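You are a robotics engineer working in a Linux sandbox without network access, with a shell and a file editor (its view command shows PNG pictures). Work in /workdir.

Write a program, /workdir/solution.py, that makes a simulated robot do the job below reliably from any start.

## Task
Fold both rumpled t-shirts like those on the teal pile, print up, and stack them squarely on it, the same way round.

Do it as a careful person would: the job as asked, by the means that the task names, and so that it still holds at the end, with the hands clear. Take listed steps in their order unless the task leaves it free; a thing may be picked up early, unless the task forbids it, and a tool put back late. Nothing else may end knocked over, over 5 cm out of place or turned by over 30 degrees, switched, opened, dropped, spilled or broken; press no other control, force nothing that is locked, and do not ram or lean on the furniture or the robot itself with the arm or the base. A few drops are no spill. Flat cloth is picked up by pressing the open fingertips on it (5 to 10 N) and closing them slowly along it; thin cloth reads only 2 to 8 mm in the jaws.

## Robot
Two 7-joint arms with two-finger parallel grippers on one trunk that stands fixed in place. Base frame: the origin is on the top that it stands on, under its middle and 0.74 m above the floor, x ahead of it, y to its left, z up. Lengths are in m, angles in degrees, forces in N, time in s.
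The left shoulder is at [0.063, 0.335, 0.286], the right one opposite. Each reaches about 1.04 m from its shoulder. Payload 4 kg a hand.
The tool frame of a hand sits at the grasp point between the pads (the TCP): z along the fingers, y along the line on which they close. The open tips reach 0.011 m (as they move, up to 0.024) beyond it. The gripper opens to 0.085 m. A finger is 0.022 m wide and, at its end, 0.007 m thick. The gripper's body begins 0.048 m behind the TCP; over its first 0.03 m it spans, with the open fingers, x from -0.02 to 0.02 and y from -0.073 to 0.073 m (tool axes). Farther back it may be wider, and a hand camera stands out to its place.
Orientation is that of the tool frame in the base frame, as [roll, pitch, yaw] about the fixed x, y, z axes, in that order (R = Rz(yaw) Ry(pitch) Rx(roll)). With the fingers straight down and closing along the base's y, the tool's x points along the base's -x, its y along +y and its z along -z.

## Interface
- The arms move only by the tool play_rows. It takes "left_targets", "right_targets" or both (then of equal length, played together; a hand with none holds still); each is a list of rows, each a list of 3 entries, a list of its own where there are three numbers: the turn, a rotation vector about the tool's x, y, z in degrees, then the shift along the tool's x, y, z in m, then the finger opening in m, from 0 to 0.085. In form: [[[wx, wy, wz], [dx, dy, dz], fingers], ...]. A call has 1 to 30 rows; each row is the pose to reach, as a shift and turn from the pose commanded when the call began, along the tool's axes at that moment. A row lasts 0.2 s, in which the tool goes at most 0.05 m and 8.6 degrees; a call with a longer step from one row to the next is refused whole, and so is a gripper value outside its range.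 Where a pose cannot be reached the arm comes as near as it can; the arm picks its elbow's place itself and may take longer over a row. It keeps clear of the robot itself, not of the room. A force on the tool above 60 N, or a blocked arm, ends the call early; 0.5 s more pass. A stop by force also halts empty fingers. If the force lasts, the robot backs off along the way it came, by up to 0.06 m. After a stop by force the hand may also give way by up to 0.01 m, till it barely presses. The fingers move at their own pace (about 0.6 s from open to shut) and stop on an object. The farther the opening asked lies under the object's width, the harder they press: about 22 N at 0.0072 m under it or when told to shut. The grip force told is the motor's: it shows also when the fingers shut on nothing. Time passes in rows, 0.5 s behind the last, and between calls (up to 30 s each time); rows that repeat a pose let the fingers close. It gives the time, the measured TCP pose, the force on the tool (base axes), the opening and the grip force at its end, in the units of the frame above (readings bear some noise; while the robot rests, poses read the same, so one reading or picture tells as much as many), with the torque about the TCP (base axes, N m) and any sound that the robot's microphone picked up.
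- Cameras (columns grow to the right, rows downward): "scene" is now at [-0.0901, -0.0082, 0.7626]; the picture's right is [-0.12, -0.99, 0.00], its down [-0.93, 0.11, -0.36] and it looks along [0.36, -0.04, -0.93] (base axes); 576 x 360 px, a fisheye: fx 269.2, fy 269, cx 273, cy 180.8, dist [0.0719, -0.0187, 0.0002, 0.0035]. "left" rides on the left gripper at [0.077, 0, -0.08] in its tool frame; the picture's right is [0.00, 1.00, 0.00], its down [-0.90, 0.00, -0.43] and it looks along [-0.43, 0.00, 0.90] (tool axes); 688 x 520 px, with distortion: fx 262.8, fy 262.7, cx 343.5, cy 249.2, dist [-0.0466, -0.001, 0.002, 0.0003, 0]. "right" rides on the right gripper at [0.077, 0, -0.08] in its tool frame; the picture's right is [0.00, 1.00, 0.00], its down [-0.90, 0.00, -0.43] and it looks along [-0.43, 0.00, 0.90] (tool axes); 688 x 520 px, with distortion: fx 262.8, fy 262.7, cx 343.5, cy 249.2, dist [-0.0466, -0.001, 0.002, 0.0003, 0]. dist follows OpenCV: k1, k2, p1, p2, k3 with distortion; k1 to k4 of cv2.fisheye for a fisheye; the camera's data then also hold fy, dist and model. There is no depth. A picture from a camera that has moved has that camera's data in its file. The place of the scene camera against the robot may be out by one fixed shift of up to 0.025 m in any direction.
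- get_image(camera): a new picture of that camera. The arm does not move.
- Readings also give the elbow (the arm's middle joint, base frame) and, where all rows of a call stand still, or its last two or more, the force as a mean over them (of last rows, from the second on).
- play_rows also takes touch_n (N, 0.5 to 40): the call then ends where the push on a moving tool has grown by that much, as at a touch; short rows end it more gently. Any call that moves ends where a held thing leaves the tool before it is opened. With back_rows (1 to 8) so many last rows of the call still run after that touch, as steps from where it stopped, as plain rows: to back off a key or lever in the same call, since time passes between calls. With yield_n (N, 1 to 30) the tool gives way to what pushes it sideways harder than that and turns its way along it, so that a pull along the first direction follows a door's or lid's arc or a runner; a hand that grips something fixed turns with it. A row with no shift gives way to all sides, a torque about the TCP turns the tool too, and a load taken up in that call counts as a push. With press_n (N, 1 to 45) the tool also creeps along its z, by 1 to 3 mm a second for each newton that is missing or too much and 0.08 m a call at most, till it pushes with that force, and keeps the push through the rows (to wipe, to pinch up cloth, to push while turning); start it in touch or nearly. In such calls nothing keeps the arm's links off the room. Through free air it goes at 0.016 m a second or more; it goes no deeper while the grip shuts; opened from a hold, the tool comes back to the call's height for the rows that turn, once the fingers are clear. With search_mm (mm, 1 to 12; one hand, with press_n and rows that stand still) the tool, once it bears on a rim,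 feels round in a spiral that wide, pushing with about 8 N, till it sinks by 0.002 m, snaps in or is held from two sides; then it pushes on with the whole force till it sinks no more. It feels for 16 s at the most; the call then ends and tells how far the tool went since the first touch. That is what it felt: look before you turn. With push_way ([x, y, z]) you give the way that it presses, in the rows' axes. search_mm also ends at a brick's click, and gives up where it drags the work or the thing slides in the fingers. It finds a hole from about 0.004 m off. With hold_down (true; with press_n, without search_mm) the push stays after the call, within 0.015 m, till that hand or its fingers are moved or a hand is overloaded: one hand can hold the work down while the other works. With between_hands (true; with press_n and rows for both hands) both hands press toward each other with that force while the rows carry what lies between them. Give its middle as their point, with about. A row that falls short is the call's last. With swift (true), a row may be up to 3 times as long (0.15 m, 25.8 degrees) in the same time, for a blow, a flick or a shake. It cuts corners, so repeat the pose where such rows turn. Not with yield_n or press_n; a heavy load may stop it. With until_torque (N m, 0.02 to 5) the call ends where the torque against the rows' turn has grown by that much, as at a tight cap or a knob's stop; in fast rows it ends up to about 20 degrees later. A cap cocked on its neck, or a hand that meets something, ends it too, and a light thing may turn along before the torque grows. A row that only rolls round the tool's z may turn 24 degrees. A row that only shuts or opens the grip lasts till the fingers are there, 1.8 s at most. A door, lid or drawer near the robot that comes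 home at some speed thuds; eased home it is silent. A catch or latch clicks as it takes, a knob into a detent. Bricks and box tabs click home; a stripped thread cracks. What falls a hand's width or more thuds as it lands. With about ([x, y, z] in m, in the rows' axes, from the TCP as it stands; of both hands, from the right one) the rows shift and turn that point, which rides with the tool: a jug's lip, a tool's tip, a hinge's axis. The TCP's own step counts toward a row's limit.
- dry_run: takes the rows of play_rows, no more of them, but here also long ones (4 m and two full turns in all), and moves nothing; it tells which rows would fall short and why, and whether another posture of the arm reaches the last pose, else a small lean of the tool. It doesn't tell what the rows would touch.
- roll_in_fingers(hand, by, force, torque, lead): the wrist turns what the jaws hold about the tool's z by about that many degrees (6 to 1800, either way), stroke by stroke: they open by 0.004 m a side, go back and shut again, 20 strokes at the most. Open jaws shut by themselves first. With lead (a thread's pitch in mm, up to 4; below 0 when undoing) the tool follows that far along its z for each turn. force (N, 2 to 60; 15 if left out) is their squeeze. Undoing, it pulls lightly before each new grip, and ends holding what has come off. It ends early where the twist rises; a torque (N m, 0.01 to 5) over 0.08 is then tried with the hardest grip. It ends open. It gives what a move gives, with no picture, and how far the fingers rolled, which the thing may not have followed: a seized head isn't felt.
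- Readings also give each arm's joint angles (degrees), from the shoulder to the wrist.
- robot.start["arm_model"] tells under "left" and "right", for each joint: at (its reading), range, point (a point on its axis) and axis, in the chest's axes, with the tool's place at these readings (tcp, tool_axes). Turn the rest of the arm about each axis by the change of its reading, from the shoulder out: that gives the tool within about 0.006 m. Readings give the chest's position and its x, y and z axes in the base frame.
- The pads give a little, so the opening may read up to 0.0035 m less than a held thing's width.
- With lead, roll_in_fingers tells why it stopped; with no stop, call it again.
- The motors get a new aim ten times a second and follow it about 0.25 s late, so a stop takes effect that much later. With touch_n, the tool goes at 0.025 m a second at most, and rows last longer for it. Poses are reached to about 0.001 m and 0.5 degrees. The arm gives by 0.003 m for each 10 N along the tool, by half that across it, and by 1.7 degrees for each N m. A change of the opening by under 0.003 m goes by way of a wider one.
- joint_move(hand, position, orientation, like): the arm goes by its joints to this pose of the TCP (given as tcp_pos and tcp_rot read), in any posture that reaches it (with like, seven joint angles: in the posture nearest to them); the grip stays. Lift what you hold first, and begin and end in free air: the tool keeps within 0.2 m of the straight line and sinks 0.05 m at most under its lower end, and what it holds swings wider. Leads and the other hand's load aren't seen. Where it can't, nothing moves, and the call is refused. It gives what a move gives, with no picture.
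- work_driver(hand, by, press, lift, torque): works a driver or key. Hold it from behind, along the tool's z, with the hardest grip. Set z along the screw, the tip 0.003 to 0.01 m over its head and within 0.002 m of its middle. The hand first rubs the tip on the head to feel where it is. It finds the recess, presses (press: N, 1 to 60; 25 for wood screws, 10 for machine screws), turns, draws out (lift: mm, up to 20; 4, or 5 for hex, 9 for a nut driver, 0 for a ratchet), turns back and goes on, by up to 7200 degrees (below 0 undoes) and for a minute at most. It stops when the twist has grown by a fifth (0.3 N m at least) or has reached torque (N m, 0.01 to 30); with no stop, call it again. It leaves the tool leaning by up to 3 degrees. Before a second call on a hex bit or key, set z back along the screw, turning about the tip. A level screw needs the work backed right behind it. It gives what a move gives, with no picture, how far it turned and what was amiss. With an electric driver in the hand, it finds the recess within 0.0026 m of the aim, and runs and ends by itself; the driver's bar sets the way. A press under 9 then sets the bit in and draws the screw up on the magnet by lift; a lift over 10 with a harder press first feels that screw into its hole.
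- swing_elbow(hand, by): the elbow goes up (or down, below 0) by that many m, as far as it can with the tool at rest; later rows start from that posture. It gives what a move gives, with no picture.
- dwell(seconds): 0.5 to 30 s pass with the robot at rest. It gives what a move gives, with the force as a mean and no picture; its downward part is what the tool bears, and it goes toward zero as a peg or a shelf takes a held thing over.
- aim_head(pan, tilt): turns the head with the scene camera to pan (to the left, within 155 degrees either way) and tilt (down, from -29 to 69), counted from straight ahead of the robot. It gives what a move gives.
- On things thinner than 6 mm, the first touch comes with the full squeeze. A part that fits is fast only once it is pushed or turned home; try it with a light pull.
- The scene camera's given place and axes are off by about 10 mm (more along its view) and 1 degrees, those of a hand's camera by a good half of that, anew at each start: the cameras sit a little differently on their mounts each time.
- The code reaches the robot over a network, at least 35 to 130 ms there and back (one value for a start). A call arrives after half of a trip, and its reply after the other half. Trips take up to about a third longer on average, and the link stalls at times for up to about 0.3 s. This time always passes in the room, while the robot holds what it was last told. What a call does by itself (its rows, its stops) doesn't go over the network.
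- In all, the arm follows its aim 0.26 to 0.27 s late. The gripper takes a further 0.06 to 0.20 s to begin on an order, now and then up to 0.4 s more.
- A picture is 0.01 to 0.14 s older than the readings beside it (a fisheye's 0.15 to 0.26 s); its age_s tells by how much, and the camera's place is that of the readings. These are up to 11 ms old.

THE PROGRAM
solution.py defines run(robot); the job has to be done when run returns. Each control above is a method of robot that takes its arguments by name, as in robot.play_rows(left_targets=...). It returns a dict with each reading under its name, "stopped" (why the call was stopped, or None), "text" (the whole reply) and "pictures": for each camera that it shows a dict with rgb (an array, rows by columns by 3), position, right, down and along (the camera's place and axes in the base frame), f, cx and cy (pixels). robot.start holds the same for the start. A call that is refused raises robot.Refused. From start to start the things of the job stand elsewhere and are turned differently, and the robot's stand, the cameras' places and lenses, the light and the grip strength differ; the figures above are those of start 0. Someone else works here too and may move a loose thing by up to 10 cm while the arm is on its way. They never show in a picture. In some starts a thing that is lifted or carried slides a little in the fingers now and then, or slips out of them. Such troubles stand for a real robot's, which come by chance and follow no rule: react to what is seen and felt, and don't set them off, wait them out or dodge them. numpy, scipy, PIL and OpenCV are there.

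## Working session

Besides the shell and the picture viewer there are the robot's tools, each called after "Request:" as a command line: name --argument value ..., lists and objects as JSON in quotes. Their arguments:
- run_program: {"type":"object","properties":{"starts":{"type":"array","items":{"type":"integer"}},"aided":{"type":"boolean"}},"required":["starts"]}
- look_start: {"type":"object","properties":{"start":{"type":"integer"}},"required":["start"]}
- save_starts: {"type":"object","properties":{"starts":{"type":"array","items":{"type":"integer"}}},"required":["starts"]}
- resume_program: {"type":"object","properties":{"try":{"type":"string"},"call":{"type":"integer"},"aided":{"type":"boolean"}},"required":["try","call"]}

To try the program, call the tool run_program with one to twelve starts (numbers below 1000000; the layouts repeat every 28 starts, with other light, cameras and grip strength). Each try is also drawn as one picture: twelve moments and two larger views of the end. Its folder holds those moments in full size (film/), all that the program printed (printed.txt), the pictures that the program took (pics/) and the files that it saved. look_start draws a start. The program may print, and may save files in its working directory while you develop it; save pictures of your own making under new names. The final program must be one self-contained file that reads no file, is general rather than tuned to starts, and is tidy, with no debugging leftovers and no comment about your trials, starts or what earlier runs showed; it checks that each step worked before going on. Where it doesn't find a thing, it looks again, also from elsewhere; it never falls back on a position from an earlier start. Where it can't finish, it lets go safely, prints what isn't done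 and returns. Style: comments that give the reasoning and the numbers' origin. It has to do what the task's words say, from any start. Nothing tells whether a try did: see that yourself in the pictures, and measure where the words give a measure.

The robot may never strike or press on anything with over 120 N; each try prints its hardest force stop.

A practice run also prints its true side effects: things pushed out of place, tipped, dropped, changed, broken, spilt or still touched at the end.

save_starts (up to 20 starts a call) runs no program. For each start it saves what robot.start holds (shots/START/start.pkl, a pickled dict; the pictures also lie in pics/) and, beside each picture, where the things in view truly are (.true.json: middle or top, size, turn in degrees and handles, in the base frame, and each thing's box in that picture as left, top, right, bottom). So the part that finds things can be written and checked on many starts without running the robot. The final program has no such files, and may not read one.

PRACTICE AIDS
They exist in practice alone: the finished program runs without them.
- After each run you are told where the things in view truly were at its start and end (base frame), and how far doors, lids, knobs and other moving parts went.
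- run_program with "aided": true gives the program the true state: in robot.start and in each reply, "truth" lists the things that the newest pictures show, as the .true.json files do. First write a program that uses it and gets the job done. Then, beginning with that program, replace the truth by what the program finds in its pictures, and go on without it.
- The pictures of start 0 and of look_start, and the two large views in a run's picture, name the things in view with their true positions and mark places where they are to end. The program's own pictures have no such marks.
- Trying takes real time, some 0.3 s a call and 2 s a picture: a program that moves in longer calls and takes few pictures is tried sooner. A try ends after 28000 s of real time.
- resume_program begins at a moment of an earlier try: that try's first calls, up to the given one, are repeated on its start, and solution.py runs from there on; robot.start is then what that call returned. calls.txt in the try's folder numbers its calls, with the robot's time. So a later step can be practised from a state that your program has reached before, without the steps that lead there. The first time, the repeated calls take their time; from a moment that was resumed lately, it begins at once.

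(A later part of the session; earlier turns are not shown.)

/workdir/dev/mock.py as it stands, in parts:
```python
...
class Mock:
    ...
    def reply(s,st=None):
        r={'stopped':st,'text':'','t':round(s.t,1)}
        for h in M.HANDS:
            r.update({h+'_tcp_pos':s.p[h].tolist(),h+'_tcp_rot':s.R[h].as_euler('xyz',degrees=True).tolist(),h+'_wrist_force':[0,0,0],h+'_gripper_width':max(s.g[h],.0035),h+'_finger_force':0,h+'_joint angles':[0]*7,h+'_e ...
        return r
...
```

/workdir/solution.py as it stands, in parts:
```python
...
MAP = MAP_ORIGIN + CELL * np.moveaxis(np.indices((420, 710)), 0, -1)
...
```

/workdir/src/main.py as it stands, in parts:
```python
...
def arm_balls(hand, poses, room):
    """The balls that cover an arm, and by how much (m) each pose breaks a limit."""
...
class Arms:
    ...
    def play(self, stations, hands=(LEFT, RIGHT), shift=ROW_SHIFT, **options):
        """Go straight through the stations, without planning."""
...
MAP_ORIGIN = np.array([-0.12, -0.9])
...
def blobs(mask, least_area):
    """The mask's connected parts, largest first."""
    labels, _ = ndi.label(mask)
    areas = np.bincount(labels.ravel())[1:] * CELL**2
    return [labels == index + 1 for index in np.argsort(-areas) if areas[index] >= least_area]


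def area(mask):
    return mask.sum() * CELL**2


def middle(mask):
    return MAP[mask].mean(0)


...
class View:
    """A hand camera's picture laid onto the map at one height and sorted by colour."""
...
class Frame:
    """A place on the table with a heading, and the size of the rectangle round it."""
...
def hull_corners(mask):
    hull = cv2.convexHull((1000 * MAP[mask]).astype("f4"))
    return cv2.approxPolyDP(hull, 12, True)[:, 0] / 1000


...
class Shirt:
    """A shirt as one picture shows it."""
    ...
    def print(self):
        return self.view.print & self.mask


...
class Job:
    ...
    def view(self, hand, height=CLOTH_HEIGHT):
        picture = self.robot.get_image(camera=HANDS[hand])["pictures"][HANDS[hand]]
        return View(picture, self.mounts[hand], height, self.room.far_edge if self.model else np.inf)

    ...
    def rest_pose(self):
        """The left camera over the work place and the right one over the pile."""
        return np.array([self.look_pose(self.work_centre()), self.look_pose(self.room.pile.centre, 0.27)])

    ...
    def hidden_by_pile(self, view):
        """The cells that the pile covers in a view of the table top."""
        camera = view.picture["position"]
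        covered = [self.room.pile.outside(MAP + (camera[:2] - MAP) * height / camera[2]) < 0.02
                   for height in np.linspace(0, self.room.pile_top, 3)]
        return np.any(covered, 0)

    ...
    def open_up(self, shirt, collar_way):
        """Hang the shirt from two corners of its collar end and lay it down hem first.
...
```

```bash
cd /workdir && cat runs/014_start5/pics/018_left.json; echo; tail -60 runs/009_start8/solution.py | cut -c1-200; grep -E '^ #' runs/014_start5/log.txt | sed -n 9,14p | sed -E 's/F\[[^]]*\]//g'
```

```text
{"position": [0.3958, 0.1394, 0.53], "right": [0.0033, -1.0, -0.0013], "down": [-0.9355, -0.0035, 0.3532], "along": [-0.3532, -0.0, -0.9355], "f": 262.8, "cx": 343.5, "cy": 249.2, "fy": 262.7, "dist": [-0.0466, -0.001, 0.002, 0.0003, 0], "model": "radial", "age_s": 0.033}
    r,g,b=np.moveaxis(rgb.astype('f4')+1,2,0)
    brown=seen&(r>1.12*g)&(g>1.1*b)&(g>35)
    tr,tg,tb=[np.median(c[brown]) for c in (r,g,b)]
    rg,bg=r/g/(tr/tg),b/g/(tb/tg)
    table=seen&(abs(rg-1)<0.1)&(abs(bg-1)<0.2)&(g<1.4*tg)
    teal=seen&(rg<0.62)&(bg>1.1)&(bg<2.1)
    cream=seen&(rg<0.9)&(rg>0.62)&(bg<1.36)&(g>1.3*tg)
    purple=seen&(rg>0.85)&(bg>1.9)&(g>0.4*tg)
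    return table,teal,cream,purple
def cloth(rgb,seen):
    table,teal,cream,purple=classes(rgb,seen)
    teal=ndi.binary_opening(teal,iterations=1)
    near=ndi.distance_transform_edt(~teal)*RES<0.05
    m=ndi.binary_fill_holes(ndi.binary_closing(teal|((cream|purple)&near),iterations=2))
    return m,(cream|purple)&m
def blob_at(m,p):
    lab,n=ndi.label(m); best=None
    for k in range(1,n+1):
        b=lab==k
        if b.sum()*RES**2<0.008: continue
        d=np.linalg.norm(xy(b).mean(0)-p)
        if best is None or d<best[0]: best=(d,b)
    return best[1]
TAB={0: ([0.5435, -0.0008, 0.3209, 0.5506, -0.4736, 0.2619], [(0.0, 0.218, 0.154), (0.0, 0.155, -0.59)]), 1: ([0.3754, 0.0214, 0.2733, 0.5479, -0.4991, 0.2627], [(-4.3, 0.234, 0.151), (1.4, 0.213, -0.
def which(robot):
    v=np.array(robot.start['left_tcp_pos']+robot.start['right_tcp_pos'])
    return min(TAB,key=lambda i:np.abs(v-TAB[i][0]).max())
def tf(i,k,p):
    th,x,y=TAB[i][1][k]; _,x0,y0=TAB[0][1][k]; t=np.radians(th)
    R=np.array([[np.cos(t),-np.sin(t)],[np.sin(t),np.cos(t)]])
    return R@(np.array(p)-[x0,y0])+[x,y]
def run(robot):
    a=Arms(robot); var=0 if 'scene' in robot.start['pictures'] else 1; log(var,a.q)
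    yc=0.109; f=0.083
    if var==0:
        for name,ql,qr in (('180',(180,0),(180,0)),('in15',(90,15),(270,15)),('in25',(90,25),(270,25)),('out15',(270,-15),(90,-15)),('mix',(270,-10),(270,20))):
            legs=[dict(left=[0.45,0.25,0.2,(180+ql[0])/2,0,0.03],right=[0.45,-0.2,0.2,(180+qr[0])/2,0,0.03])]+[dict(left=[0.45,0.08+d/2,0.05,*ql,0.03],right=[0.45,0.08-d/2,0.05,*qr,0.03]) for d in (0.
            t0=time.time(); r=dry(a,legs); log(name,round(time.time()-t0,1),r['text'][:260],[k for k in r if k not in a.last])
    mir=lambda p,s:(p[0],2*(yc+s*f)-p[1])
    RS,RH,LS,LH=(0.245,-0.03),(0.515,-0.022),(0.255,0.285),(0.538,0.232)
    if var==0:
        pinch(a,dict(right=(RS,180,0),left=(RH,180,0)))
        arc(a,dict(right=(mir(RS,-1),None),left=(mir(RH,-1),None)))
        look(a)
        a.go(dict(left=dict(p=[*LS,0.15],pitch=-14)))
        pinch(a,dict(left=(LS,180,-14),right=(LH,180,10)))
        arc(a,dict(left=(mir(LS,1),None),right=(mir(LH,1),None)))
        m,_=look(a)
    else:
        pinch(a,dict(right=(RS,180,0),left=(LS,180,-14)))
        arc(a,dict(right=(mir(RS,-1),None)))
        a.go(dict(right=dict(p=[RH[0],RH[1]-0.05,0.12])))
        arc(a,dict(left=(mir(LS,1),None)))
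        look(a)
        pinch(a,dict(right=(RH,180,0),left=(LH,180,0)))
        arc(a,dict(right=(mir(RH,-1),None)))
        a.go(dict(right=dict(p=[0.45,-0.15,0.15])))
        arc(a,dict(left=(mir(LH,1),None)))
        m,_=look(a)
    brief(a,'end')
 #24 t=39.9 real=161  |l3 [0.306 0.14 0.028]  w=40.5 g=0 j[23 34 -19 131 34 19 18] |r3 [-0.021 0.135 0.027]  w=40.4 g=0 j[-79 -43 -174 101 -7 36 0]
 #25 t=42.3 real=309 press_n=7.0 |l9 [0.306 0.139 0.029]  w=3.8 g=23 j[23 34 -19 131 34 19 18] |r9 [-0.02 0.136 0.028]  w=3.0 g=14 j[-79 -43 -173 101 -8 36 1]
 #26 t=47.4 real=479  |l22 [0.535 0.302 0.474]  w=2.9 g=24 j[-6 22 -18 49 8 105 -8] |r22 [0.533 -0.006 0.47]  w=2.5 g=23 j[-127 -36 -126 33 -27 105 -21]
 #27 t=49.2 real=520 touch_n=1.5 |l6 [0.535 0.328 0.474]  w=2.9 g=24 j[-8 22 -17 49 7 105 -5] |r6 [0.532 -0.032 0.471]  w=2.5 g=24 j[-126 -34 -125 39 -26 103 -17]
 #29 t=53.3 real=633  |l17 [0.199 0.327 0.037]  w=2.9 g=24 j[-9 36 -13 139 12 31 -14] |r17 [0.189 -0.03 0.039]  w=2.5 g=24 j[-87 -37 -139 128 -48 32 -14]
 #30 t=55.1 real=675  |l4 [0.199 0.326 0.086]  w=40.0 g=0 j[-12 26 -16 138 8 42 -11] |r4 [0.188 -0.029 0.09]  w=40.3 g=0 j[-80 -32 -130 125 -38 40 -23]
```

```bash
cd /workdir && cat > dev/replay.py <<'E'
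"""Offline: load the picture + STATE of a STEP of a run and give Job/Shirt objects with a kinematic mock robot."""
import sys,re,glob,json,cv2,numpy as np,pickle
sys.path[:0]=['dev','src']
import main as M, mock
from scipy.spatial.transform import Rotation as R
def pics(run):
    fs=sorted(f for f in glob.glob(f'runs/{run}/pics/*.png') if not f.split('/')[-1].startswith('000'))
    calls=[int(l.split()[0]) for l in open(f'runs/{run}/calls.txt') if 'get_image' in l]
    return dict(zip(calls,fs)) if len(calls)==len(fs) else (print('mismatch',len(calls),len(fs)),dict(zip(calls,fs)))[1]
def picture(f):
    p={k:(np.array(v) if isinstance(v,list) else v) for k,v in json.load(open(f[:-4]+'.json')).items()}; p['rgb']=cv2.imread(f)[:,:,::-1].copy(); return p
def steps(run):
    return [(m[1],m[2],int(m[3]),eval(m[4])) for m in (re.match(r'STEP (.*) (v\S+) call=(\d+).*STATE=(.*)',l) for l in open(f'runs/{run}/log.txt')) if m]
class Kin(mock.Mock):
    def __init__(s):
        s.start=pickle.load(open('shots/0/start.pkl','rb')); s.t=0
        s.p={h:np.array(s.start[h+'_tcp_pos']) for h in M.HANDS}; s.R={h:R.from_euler('xyz',s.start[h+'_tcp_rot'],degrees=True) for h in M.HANDS}; s.g={h:.085 for h in M.HANDS}
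    def get_image(s,camera): return dict(s.reply(),pictures={camera:s.pic})
    def joint_move(s,**k): return s.reply()
def make(st,pic):
    r=Kin(); r.pic=pic; j=M.Job(r)
    j.mounts=np.array(st[0]); j.room.far_edge,j.room.pile_top=st[1:3]; j.room.pile=M.Frame(np.array(st[3][:2]),*st[3][2:]); j.model=M.Frame(np.array(st[4][:2]),*st[4][2:]); j.stacked=st[5]
    return j
def load(run,k):
    stage,name,call,st=steps(run)[k]; f=pics(run)[call]; j=make(st,picture(f)); hand=int('right' in f.split('/')[-1])
    pose=j.rest_pose(); j.arms.play([pose])
    v=j.view(hand); sh=M.Shirt(v,M.blobs(v.cloth&~j.hidden_by_pile(v),M.SHIRT_AREA)[0])
    return j,sh,stage
E
cat > /tmp/t.py <<'E'
import sys; sys.path[:0]=['dev']
from replay import *
j,sh,stage=load('014_start5',0)
op=M.Job.plan_pinch
def pp(s,spots,yaws,route):
    p=op(s,spots,yaws,route)
    if p: 
        d=next(q for q in p.path if q[:,2].max()<1e-6); print(np.round(d[:,[0,1,3,4]],2).tolist(),round(p.cost,1),round(p.excess,3))
    return p
M.Job.plan_pinch=pp
opl=M.plan_leans
def pl(st,room,keep_first=True,keep_last=False):
    p=opl(st,room,keep_first,keep_last)
    if keep_last:
        ex=np.array([M.arm_balls(h,p.path[:,h],room)[1] for h in (0,1)]); print('travel',len(st),p.cost,p.excess,np.round(ex.max(1),3),ex.argmax(1),len(p.path)); print(np.round(p.path[-4:,0],2))
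    return p
M.plan_leans=pl
j.check_unmoved=lambda *a:None
print(np.round(M.hull_corners(sh.mask),3), M.middle(sh.print))
try: j.open_up(sh,0)
except M.Setback as e: print(e)
E
python3 /tmp/t.py
```

```text
[[ 0.308  0.294]
 [ 0.204  0.344]
 [-0.02   0.242]
 [-0.04   0.138]
 [-0.004  0.068]
 [ 0.316  0.124]] [0.17624    0.16848842]
[[0.29, 0.28, 125.69, -5.0], [0.01, 0.08, 305.69, -35.0]] 34.4 0.005
[[0.29, 0.28, 305.69, 5.0], [0.01, 0.08, 305.69, -35.0]] 39.5 0.005
travel 3 93.44512327871874 0.01618800104667878 [0.    0.016] [ 0 14] 20
[[ 3.0000e-01  2.7000e-01  1.4000e-01  1.2888e+02 -5.0000e+00  0.0000e+00
   4.0000e-02]
 [ 2.9000e-01  2.8000e-01  1.2000e-01  1.2569e+02 -5.0000e+00  0.0000e+00
   4.0000e-02]
 [ 2.9000e-01  2.8000e-01  9.0000e-02  1.2569e+02 -5.0000e+00  0.0000e+00
   4.0000e-02]
 [ 2.9000e-01  2.8000e-01  5.0000e-02  1.2569e+02 -5.0000e+00  0.0000e+00
   4.0000e-02]]
travel 4 91.27601816036865 0.015238050594441886 [0.    0.015] [ 0 23] 28
[[ 2.9000e-01  2.8000e-01  1.2000e-01  1.2569e+02  0.0000e+00  0.0000e+00
   4.0000e-02]
 [ 2.9000e-01  2.8000e-01  1.2000e-01  1.2569e+02  0.0000e+00  0.0000e+00
   4.0000e-02]
 [ 2.9000e-01  2.8000e-01  9.0000e-02  1.2569e+02  0.0000e+00  0.0000e+00
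   4.0000e-02]
 [ 2.9000e-01  2.8000e-01  5.0000e-02  1.2569e+02 -5.0000e+00  0.0000e+00
   4.0000e-02]]
travel 4 177.05369735995515 0.026307545312314135 [0.    0.026] [ 0 22] 27
[[ 2.9000e-01  2.8000e-01  1.2000e-01  1.2569e+02  0.0000e+00  0.0000e+00
   4.0000e-02]
 [ 2.9000e-01  2.8000e-01  1.2000e-01  1.2569e+02  0.0000e+00  0.0000e+00
   4.0000e-02]
 [ 2.9000e-01  2.8000e-01  9.0000e-02  1.2569e+02  0.0000e+00  0.0000e+00
   4.0000e-02]
 [ 2.9000e-01  2.8000e-01  5.0000e-02  1.2569e+02 -5.0000e+00  0.0000e+00
   4.0000e-02]]
travel 4 93.61431496387566 0.015238050594441886 [0.    0.015] [ 0 15] 28
[[ 3.0000e-01  2.6000e-01  1.6000e-01  1.3248e+02  0.0000e+00  0.0000e+00
   5.0000e-02]
 [ 2.9000e-01  2.8000e-01  1.2000e-01  1.2569e+02  0.0000e+00  0.0000e+00
   4.0000e-02]
 [ 2.9000e-01  2.8000e-01  9.0000e-02  1.2569e+02  0.0000e+00  0.0000e+00
   4.0000e-02]
 [ 2.9000e-01  2.8000e-01  5.0000e-02  1.2569e+02 -5.0000e+00  0.0000e+00
   4.0000e-02]]
travel 4 95.1916571374954 0.015238050594441886 [0.    0.015] [ 0 15] 27
[[ 3.1000e-01  2.8000e-01  1.3000e-01  1.3345e+02  0.0000e+00  0.0000e+00
   4.0000e-02]
 [ 2.9000e-01  2.8000e-01  1.2000e-01  1.2569e+02  0.0000e+00  0.0000e+00
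   4.0000e-02]
 [ 2.9000e-01  2.8000e-01  9.0000e-02  1.2569e+02  0.0000e+00  0.0000e+00
   4.0000e-02]
 [ 2.9000e-01  2.8000e-01  5.0000e-02  1.2569e+02 -5.0000e+00  0.0000e+00
   4.0000e-02]]
travel 4 177.0585128659433 0.026307545312314135 [0.    0.026] [ 0 21] 26
[[ 3.0000e-01  2.8000e-01  1.2000e-01  1.2908e+02  0.0000e+00  0.0000e+00
   4.0000e-02]
 [ 2.9000e-01  2.8000e-01  1.2000e-01  1.2569e+02  0.0000e+00  0.0000e+00
   4.0000e-02]
 [ 2.9000e-01  2.8000e-01  9.0000e-02  1.2569e+02  0.0000e+00  0.0000e+00
   4.0000e-02]
 [ 2.9000e-01  2.8000e-01  5.0000e-02  1.2569e+02 -5.0000e+00  0.0000e+00
   4.0000e-02]]
there is no clear way for the hands
```

```bash
cd /workdir && grep -n -A16 '^def arc' runs/009_start8/solution.py | cut -c1-220; grep -n -A22 '^def pinch' runs/009_start8/solution.py | cut -c1-220; cat > /tmp/t.py <<'E'
import sys; sys.path[:0]=['dev']
from replay import *
out=[]
for run,ks in (('014_start2',(2,3,4)),('014_start9',(6,7,8))):
    row=[]; prev=None
    for k in ks:
        j,sh,stage=load(run,k)
        im=cv2.resize(np.ascontiguousarray(sh.view.rgb[::-1,::-1,::-1]),None,fx=2.5,fy=2.5,interpolation=cv2.INTER_CUBIC)
        if prev is not None:
            cs,_=cv2.findContours(cv2.resize(prev[::-1,::-1].astype('u1'),None,fx=2.5,fy=2.5),cv2.RETR_EXTERNAL,cv2.CHAIN_APPROX_NONE); cv2.drawContours(im,cs,-1,(0,255,255),1)
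        prev=sh.mask; row.append(im[110:760,250:800])
        P=M.MAP[sh.mask]; x1=P[:,0].max()
        print(run,stage,[(round(x,2),np.round([P[abs(P[:,0]-x)<0.002,1].min(),P[abs(P[:,0]-x)<0.002,1].max()],3).tolist()) for x in x1-np.array([0.03,0.1,0.2,0.28,0.35])])
    out.append(np.hstack(row))
cv2.imwrite('/tmp/a.png',np.vstack(out))
E
python3 /tmp/t.py
```

```text
91:def arc(a,t,tag='arc',hk=0.8,zend=0.016,n=8,rel=True):
92-    # t: hand -> (dest xy, end pitch or None)
93-    paths={}
94-    for h,(d,pe) in t.items():
95-        q0=a.q[h].copy(); q1=a.at(h,p=d,pitch=pe); q1[2]=tipz(q1[4])+zend; r=np.linalg.norm(q1[:2]-q0[:2])/2; paths[h]=[]
96-        for k in range(1,n+1):
97-            th=np.pi*k/n; q=q0+(q1-q0)*(1-np.cos(th))/2; q[3:5]=q0[3:5]+(q1-q0)[3:5]*k/n; q[2]+=hk*r*np.sin(th); paths[h].append(q)
98-    a.play(paths); brief(a,tag,t)
99-    if rel: a.go(dict(n=2,**{h:dict(g=0.035) for h in t}),{h:dict(z=0.12) for h in t})
100-import numpy as np, cv2
101-def project(cam,P):
102-    P=np.asarray(P,float)-cam['position']
103-    x,y,z=P@cam['right'],P@cam['down'],P@cam['along']
104-    d=cam['dist']; zz=np.maximum(z,1e-6)
105-    a,b=x/zz,y/zz; r2=a*a+b*b
106-    if cam['model']=='fisheye':
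107-        r=np.sqrt(r2)+1e-12; t=np.arctan(r); t2=t*t
76:def pinch(a,t,op=0.03,tag='pinch'):
77-    # t: hand -> (xy,yaw,pitch)
78-    a.go({h:dict(p=[*v[0],0.1],yaw=v[1],pitch=v[2],g=op) for h,v in t.items()},{h:dict(z=0.05) for h in t},dict(n=2,**{h:dict(z=tipz(v[2])+0.003) for h,v in t.items()}))
79-    a.go(dict(n=2,**{h:{} for h in t}),dict(n=5,**{h:dict(g=0,yaw=v[1]+3) for h,v in t.items()}),dict(n=2,**{h:dict(yaw=v[1]) for h,v in t.items()}),press_n=7); brief(a,tag,t)
80-def look(a,p=(0.35,0.11)):
81-    a.go(dict(left=dict(z=max(0.15,a.q['left'][2])),right=dict(z=max(0.15,a.q['right'][2]))),dict(left=dict(p=[p[0]-0.09,p[1],0.42],pitch=7,g=0.085,yaw=180),right=dict(p=[0.33,-0.35,0.25],pitch=0,yaw=180)))
82-    m,pr=cloth(*top_view(shot(a,'left')))
83-    return blob_at(m,p),pr
84-
85-def dry(a,legs):
86-    args={}
87-    for h in legs[0]:
88-        p0,R0=a.cmd[h]
89-        args[h+'_targets']=[[(R0.inv()*rot(l[h])).as_rotvec(degrees=True).tolist(),R0.inv().apply(np.array(l[h][:3])-p0).tolist(),float(l[h][5])] for l in legs]
90-    return a.robot.dry_run(**args)
91-def arc(a,t,tag='arc',hk=0.8,zend=0.016,n=8,rel=True):
92-    # t: hand -> (dest xy, end pitch or None)
93-    paths={}
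94-    for h,(d,pe) in t.items():
95-        q0=a.q[h].copy(); q1=a.at(h,p=d,pitch=pe); q1[2]=tipz(q1[4])+zend; r=np.linalg.norm(q1[:2]-q0[:2])/2; paths[h]=[]
96-        for k in range(1,n+1):
97-            th=np.pi*k/n; q=q0+(q1-q0)*(1-np.cos(th))/2; q[3:5]=q0[3:5]+(q1-q0)[3:5]*k/n; q[2]+=hk*r*np.sin(th); paths[h].append(q)
98-    a.play(paths); brief(a,tag,t)
014_start2 flat [(np.float64(0.56), [-0.044, 0.216]), (np.float64(0.49), [-0.056, 0.222]), (np.float64(0.39), [-0.06, 0.228]), (np.float64(0.31), [-0.082, 0.26]), (np.float64(0.24), [-0.05, 0.194])]
014_start2 one side [(np.float64(0.56), [0.006, 0.202]), (np.float64(0.49), [0.004, 0.21]), (np.float64(0.39), [0.014, 0.218]), (np.float64(0.31), [0.016, 0.252]), (np.float64(0.24), [0.014, 0.186])]
014_start2 strip [(np.float64(0.57), [0.022, 0.138]), (np.float64(0.5), [0.022, 0.146]), (np.float64(0.4), [0.028, 0.15]), (np.float64(0.32), [0.03, 0.154]), (np.float64(0.25), [0.028, 0.162])]
014_start9 flat [(np.float64(0.51), [-0.046, 0.214]), (np.float64(0.44), [-0.058, 0.222]), (np.float64(0.34), [-0.06, 0.222]), (np.float64(0.26), [-0.084, 0.262]), (np.float64(0.19), [-0.044, 0.194])]
014_start9 one side [(np.float64(0.51), [0.002, 0.2]), (np.float64(0.44), [0.004, 0.206]), (np.float64(0.34), [0.008, 0.208]), (np.float64(0.26), [0.014, 0.25]), (np.float64(0.19), [0.014, 0.186])]
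014_start9 strip [(np.float64(0.51), [0.016, 0.134]), (np.float64(0.44), [0.022, 0.14]), (np.float64(0.34), [0.032, 0.148]), (np.float64(0.26), [0.044, 0.152]), (np.float64(0.19), [0.05, 0.162])]
```

View /tmp/a.png

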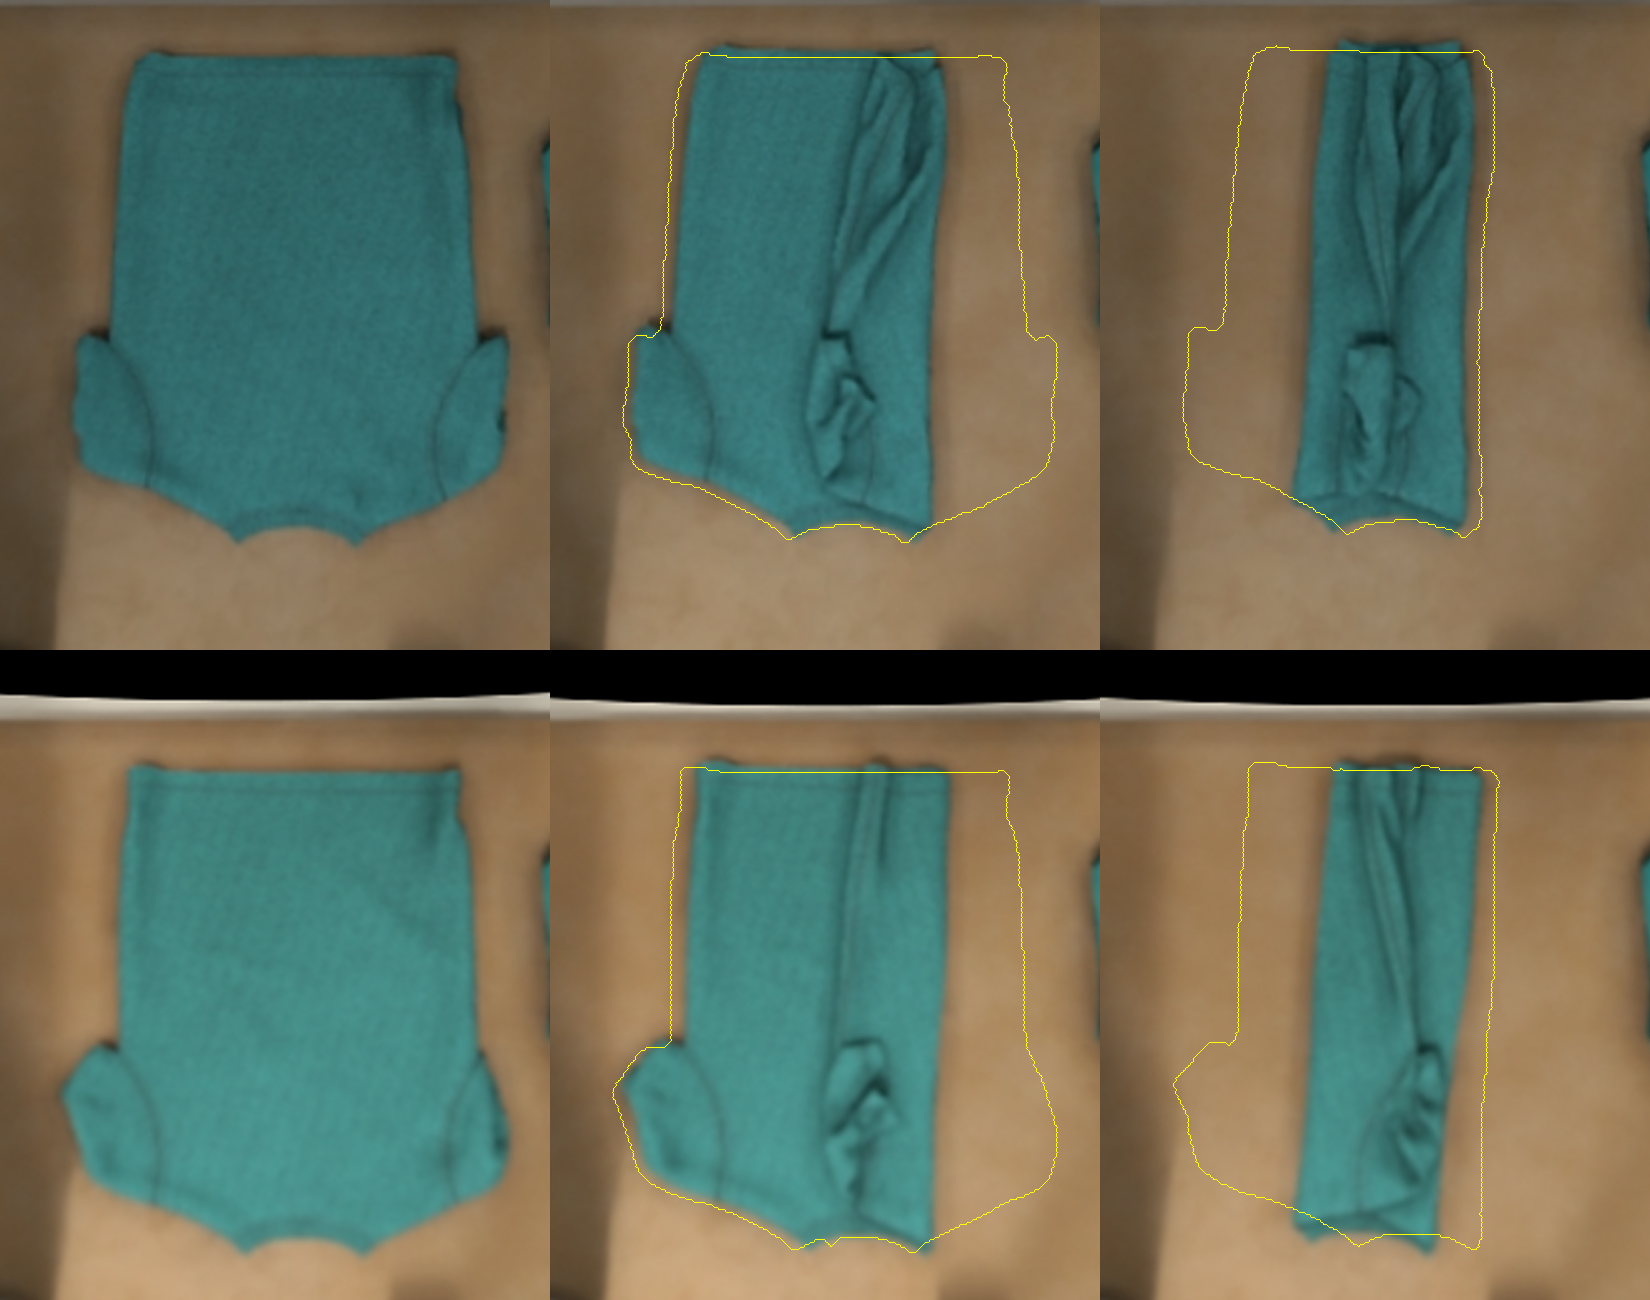

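```bash
cd /workdir && cat > /tmp/t.py <<'E'
import sys; sys.path[:0]=['dev']
from replay import *
P=pics('014_start2'); print({k:v[-14:] for k,v in P.items() if 60<k<75})
a=cv2.resize(cv2.imread(P[62])[20:240,270:560],None,fx=3.2,fy=3.2,interpolation=cv2.INTER_CUBIC)
b=cv2.imread(P[65]); b=cv2.resize(b,(int(688*a.shape[0]/520),a.shape[0]))
cv2.imwrite('/tmp/a.png',np.hstack([a,b]))
E
python3 /tmp/t.py
```

```text
{62: 's/078_left.png', 63: '/080_right.png', 65: 's/082_left.png', 69: '/088_scene.png', 72: 's/091_left.png', 74: '/094_right.png'}
```

View /tmp/a.png

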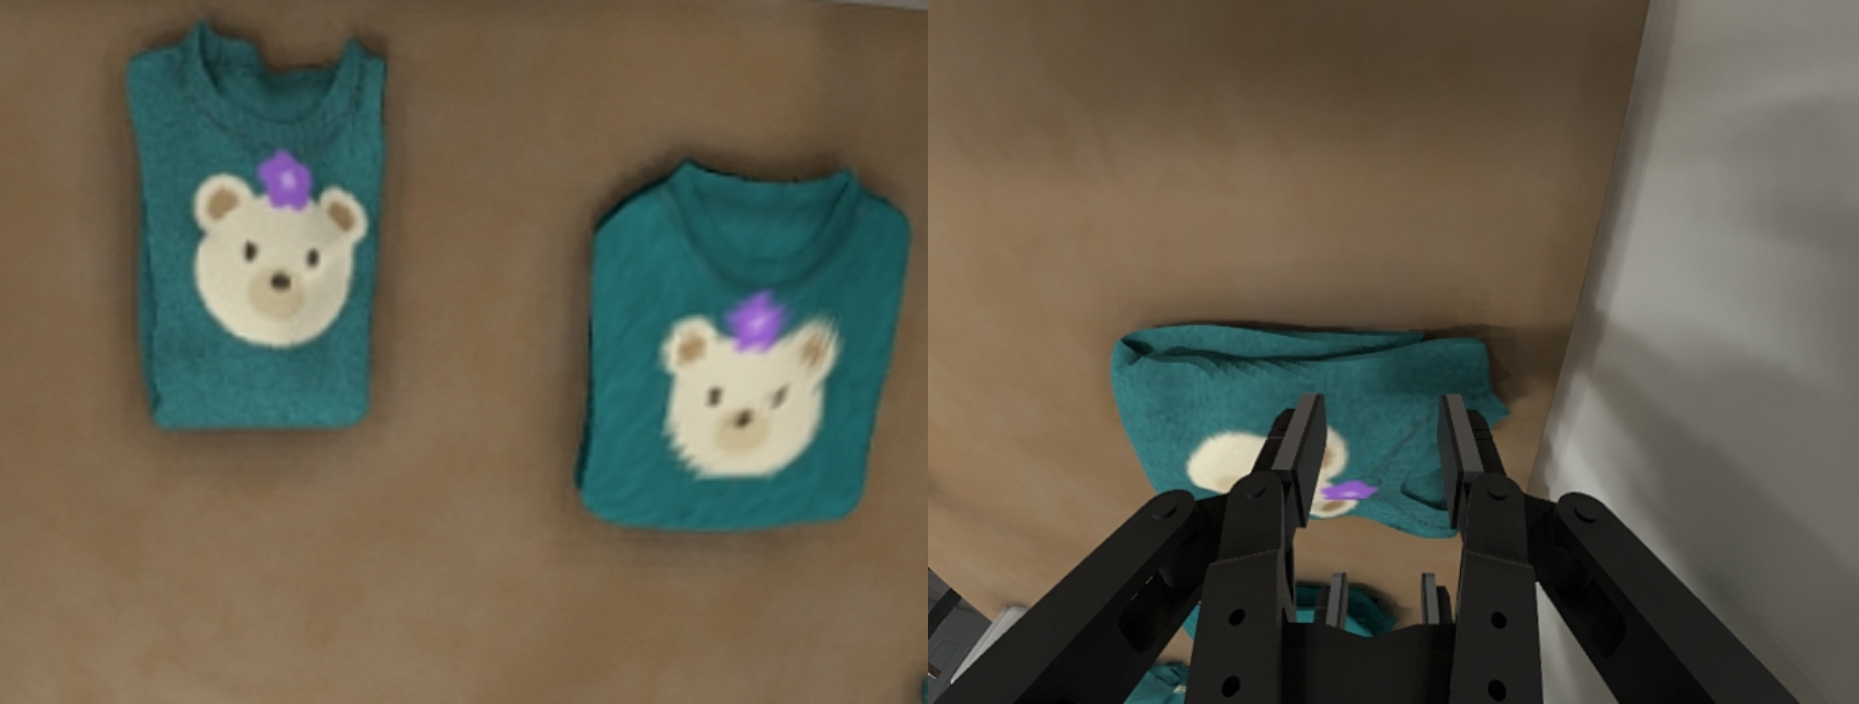

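```bash
cd /workdir && cat > /tmp/t.py <<'E'
import sys; sys.path[:0]=['dev']
from replay import *
ims=[]
def show(v,at):
    m=min(M.blobs(v.cloth,0.03),key=lambda b:np.linalg.norm(M.middle(b)-at)); c=M.middle(m)
    im=np.ascontiguousarray(v.rgb[::-1,::-1,::-1]); i=419-int((c[0]-M.MAP_ORIGIN[0])/M.CELL); j=709-int((c[1]-M.MAP_ORIGIN[1])/M.CELL)
    im=np.pad(im,((140,140),(140,140),(0,0)))[i:i+280,j:j+280]; ims.append(cv2.resize(im,None,fx=2,fy=2,interpolation=cv2.INTER_CUBIC))
    print(round(M.area(v.print&m),5),round(M.area(v.purple&m),5),np.round(M.hull_corners(m)-c,2).tolist())
j,sh,_=load('014_start2',6); show(sh.view,[.2,-.55])
for r in ('013_start1','013_start17','013_start12'):
    for k,at in ((1,[.2,-.55]),(0,[.2,.15])):
        show(M.View(mock.P(r,k),np.zeros(6),0.005),at)
cv2.imwrite('/tmp/a.png',np.vstack([np.hstack([ims[k] for k in (0,1,3)]),np.hstack([ims[k] for k in (5,2,4)])]))
E
python3 /tmp/t.py
```

```text
0.00019 0.0 [[0.09, 0.16], [-0.06, 0.12], [-0.18, 0.04], [-0.19, 0.01], [-0.12, -0.16], [0.12, -0.12], [0.14, 0.08]]
0.00024 0.0 [[0.1, 0.15], [-0.05, 0.13], [-0.17, 0.06], [-0.19, 0.03], [-0.13, -0.15], [0.11, -0.13], [0.15, 0.06]]
0.00169 0.00042 [[0.18, 0.05], [0.1, 0.12], [-0.14, 0.1], [-0.19, 0.01], [-0.19, -0.08], [0.14, -0.12]]
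0.00023 0.0 [[0.12, 0.14], [-0.04, 0.13], [-0.17, 0.07], [-0.18, 0.04], [-0.14, -0.14], [0.1, -0.14], [0.15, -0.0]]
0.00146 0.00042 [[0.18, 0.02], [0.1, 0.15], [-0.01, 0.16], [-0.17, -0.03], [-0.15, -0.12], [-0.07, -0.18], [0.17, -0.0]]
0.00044 0.0 [[0.16, -0.08], [0.12, 0.12], [0.04, 0.19], [-0.1, 0.1], [-0.19, -0.02], [-0.19, -0.05], [-0.06, -0.2]]
0.00154 0.00042 [[0.17, 0.08], [0.07, 0.14], [-0.16, 0.07], [-0.19, -0.03], [-0.16, -0.11], [0.16, -0.09]]
```

View /tmp/a.png

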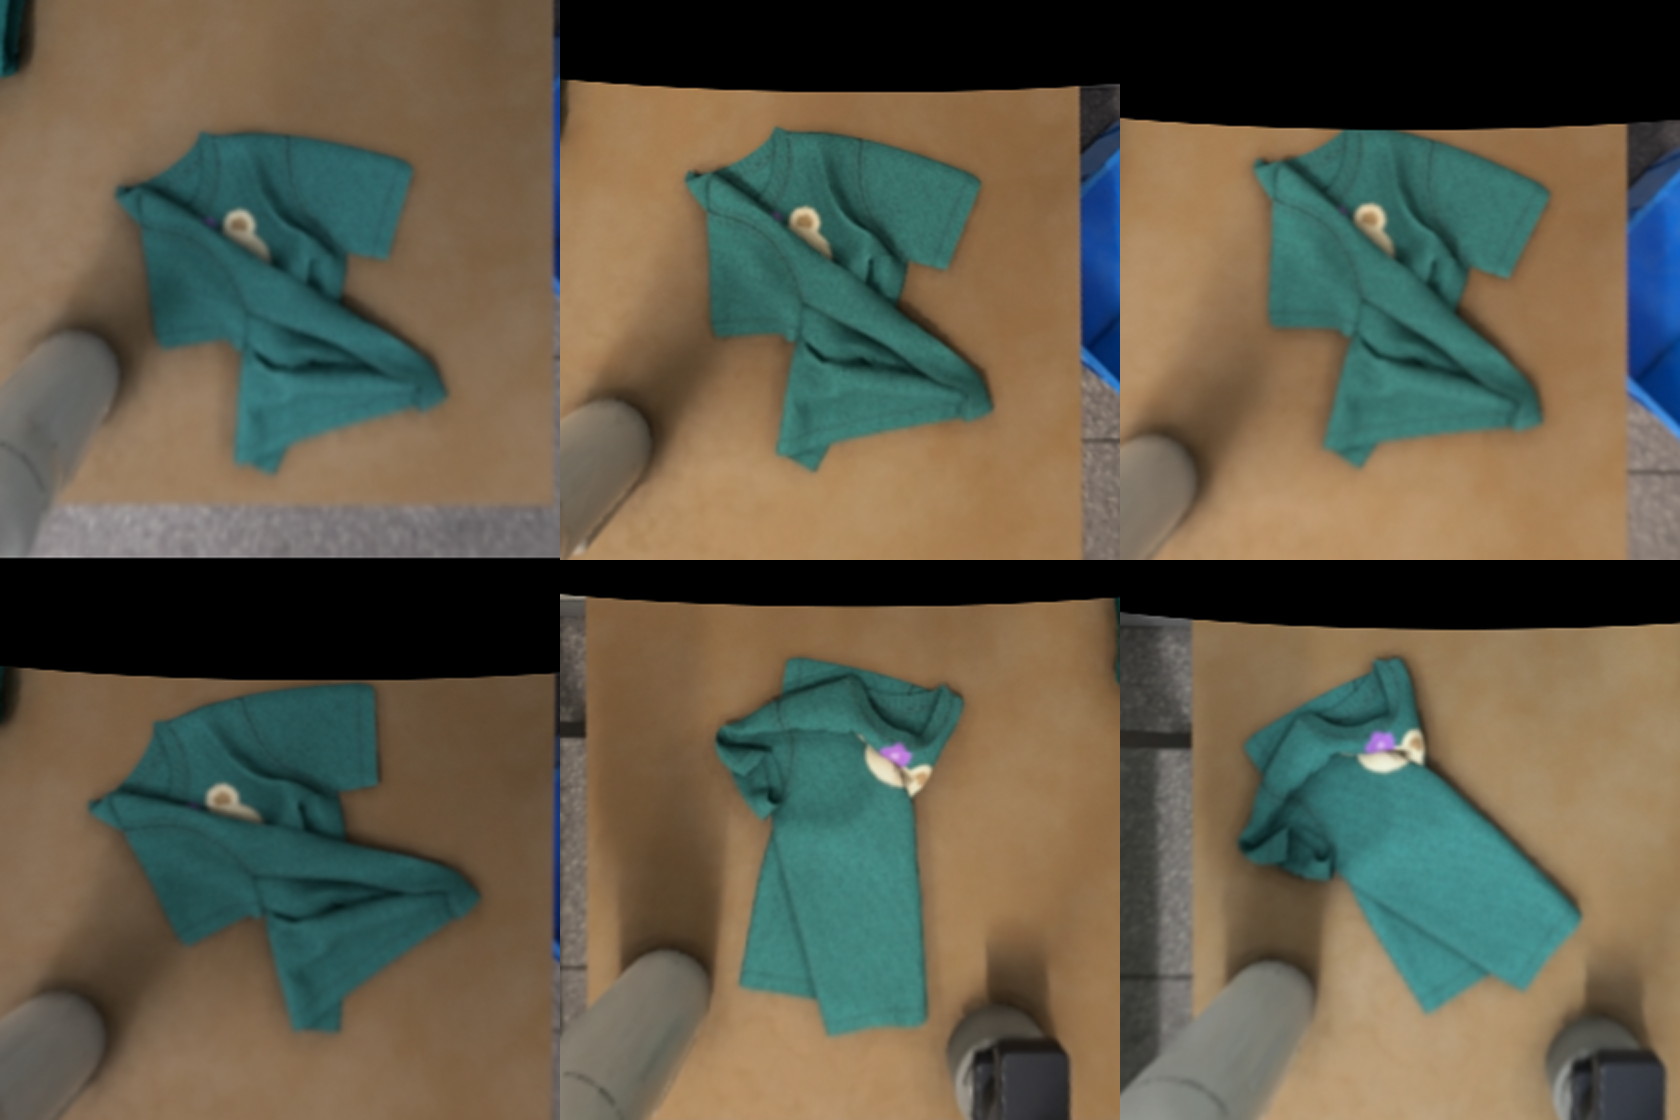

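```bash
cd /workdir && cat > /tmp/t.py <<'E'
import sys; sys.path[:0]=['dev']
from replay import *
ims=[]
for run,k in (('014_start5',0),('014_start5',6),('014_start9',0)):
    j,sh,_=load(run,k); v=sh.view
    im=v.rgb.copy(); im[v.cream]=(255,0,0); im[v.purple]=(0,0,255)
    e=sh.mask^M.ndi.binary_erosion(sh.mask); im[e]=(255,255,0)
    ims.append(cv2.resize(np.ascontiguousarray(im[::-1,::-1,::-1][130:420,20:300]),None,fx=2,fy=2,interpolation=cv2.INTER_NEAREST))
    for b in M.blobs(sh.print,0): print(M.area(b),M.middle(b),v.rgb[b].mean(0),np.median(v.rgb[v.table],0))
cv2.imwrite('/tmp/a.png',np.hstack(ims))
E
python3 /tmp/t.py
```

```text
0.001224 [0.22471895 0.16695425] [213.90522876 206.76797386 182.16013072] [146. 111.  80.]
0.00028399999999999996 [0.2415493 0.172    ] [186.08450704 138.11267606 213.73239437] [146. 111.  80.]
0.00015999999999999999 [-0.02415  0.1149 ] [148.125 147.725 124.875] [146. 111.  80.]
8.8e-05 [-0.02063636  0.23509091] [151.54545455 150.45454545 126.90909091] [146. 111.  80.]
5.6e-05 [-0.016  0.203] [155.78571429 148.71428571 122.71428571] [146. 111.  80.]
5.6e-05 [-0.018  0.215] [153.42857143 148.57142857 124.        ] [146. 111.  80.]
3.2e-05 [-0.038  0.139] [153. 147. 123.] [146. 111.  80.]
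0.001268 [0.2247571  0.16589905] [203.75078864 195.20504732 171.94952681] [138. 105.  75.]
0.000384 [-0.01795833  0.21583333] [146.40625 141.09375 117.15625] [138. 105.  75.]
0.00030399999999999996 [-0.02978947  0.12336842] [143.72368421 139.64473684 116.52631579] [138. 105.  75.]
0.000268 [0.24161194 0.17137313] [175.3880597  130.29850746 203.31343284] [138. 105.  75.]
0.001184 [0.19859459 0.16851351] [215.98648649 216.30743243 194.05405405] [161. 129.  90.]
0.000296 [0.21559459 0.17040541] [196.66216216 149.48648649 225.36486486] [161. 129.  90.]
```

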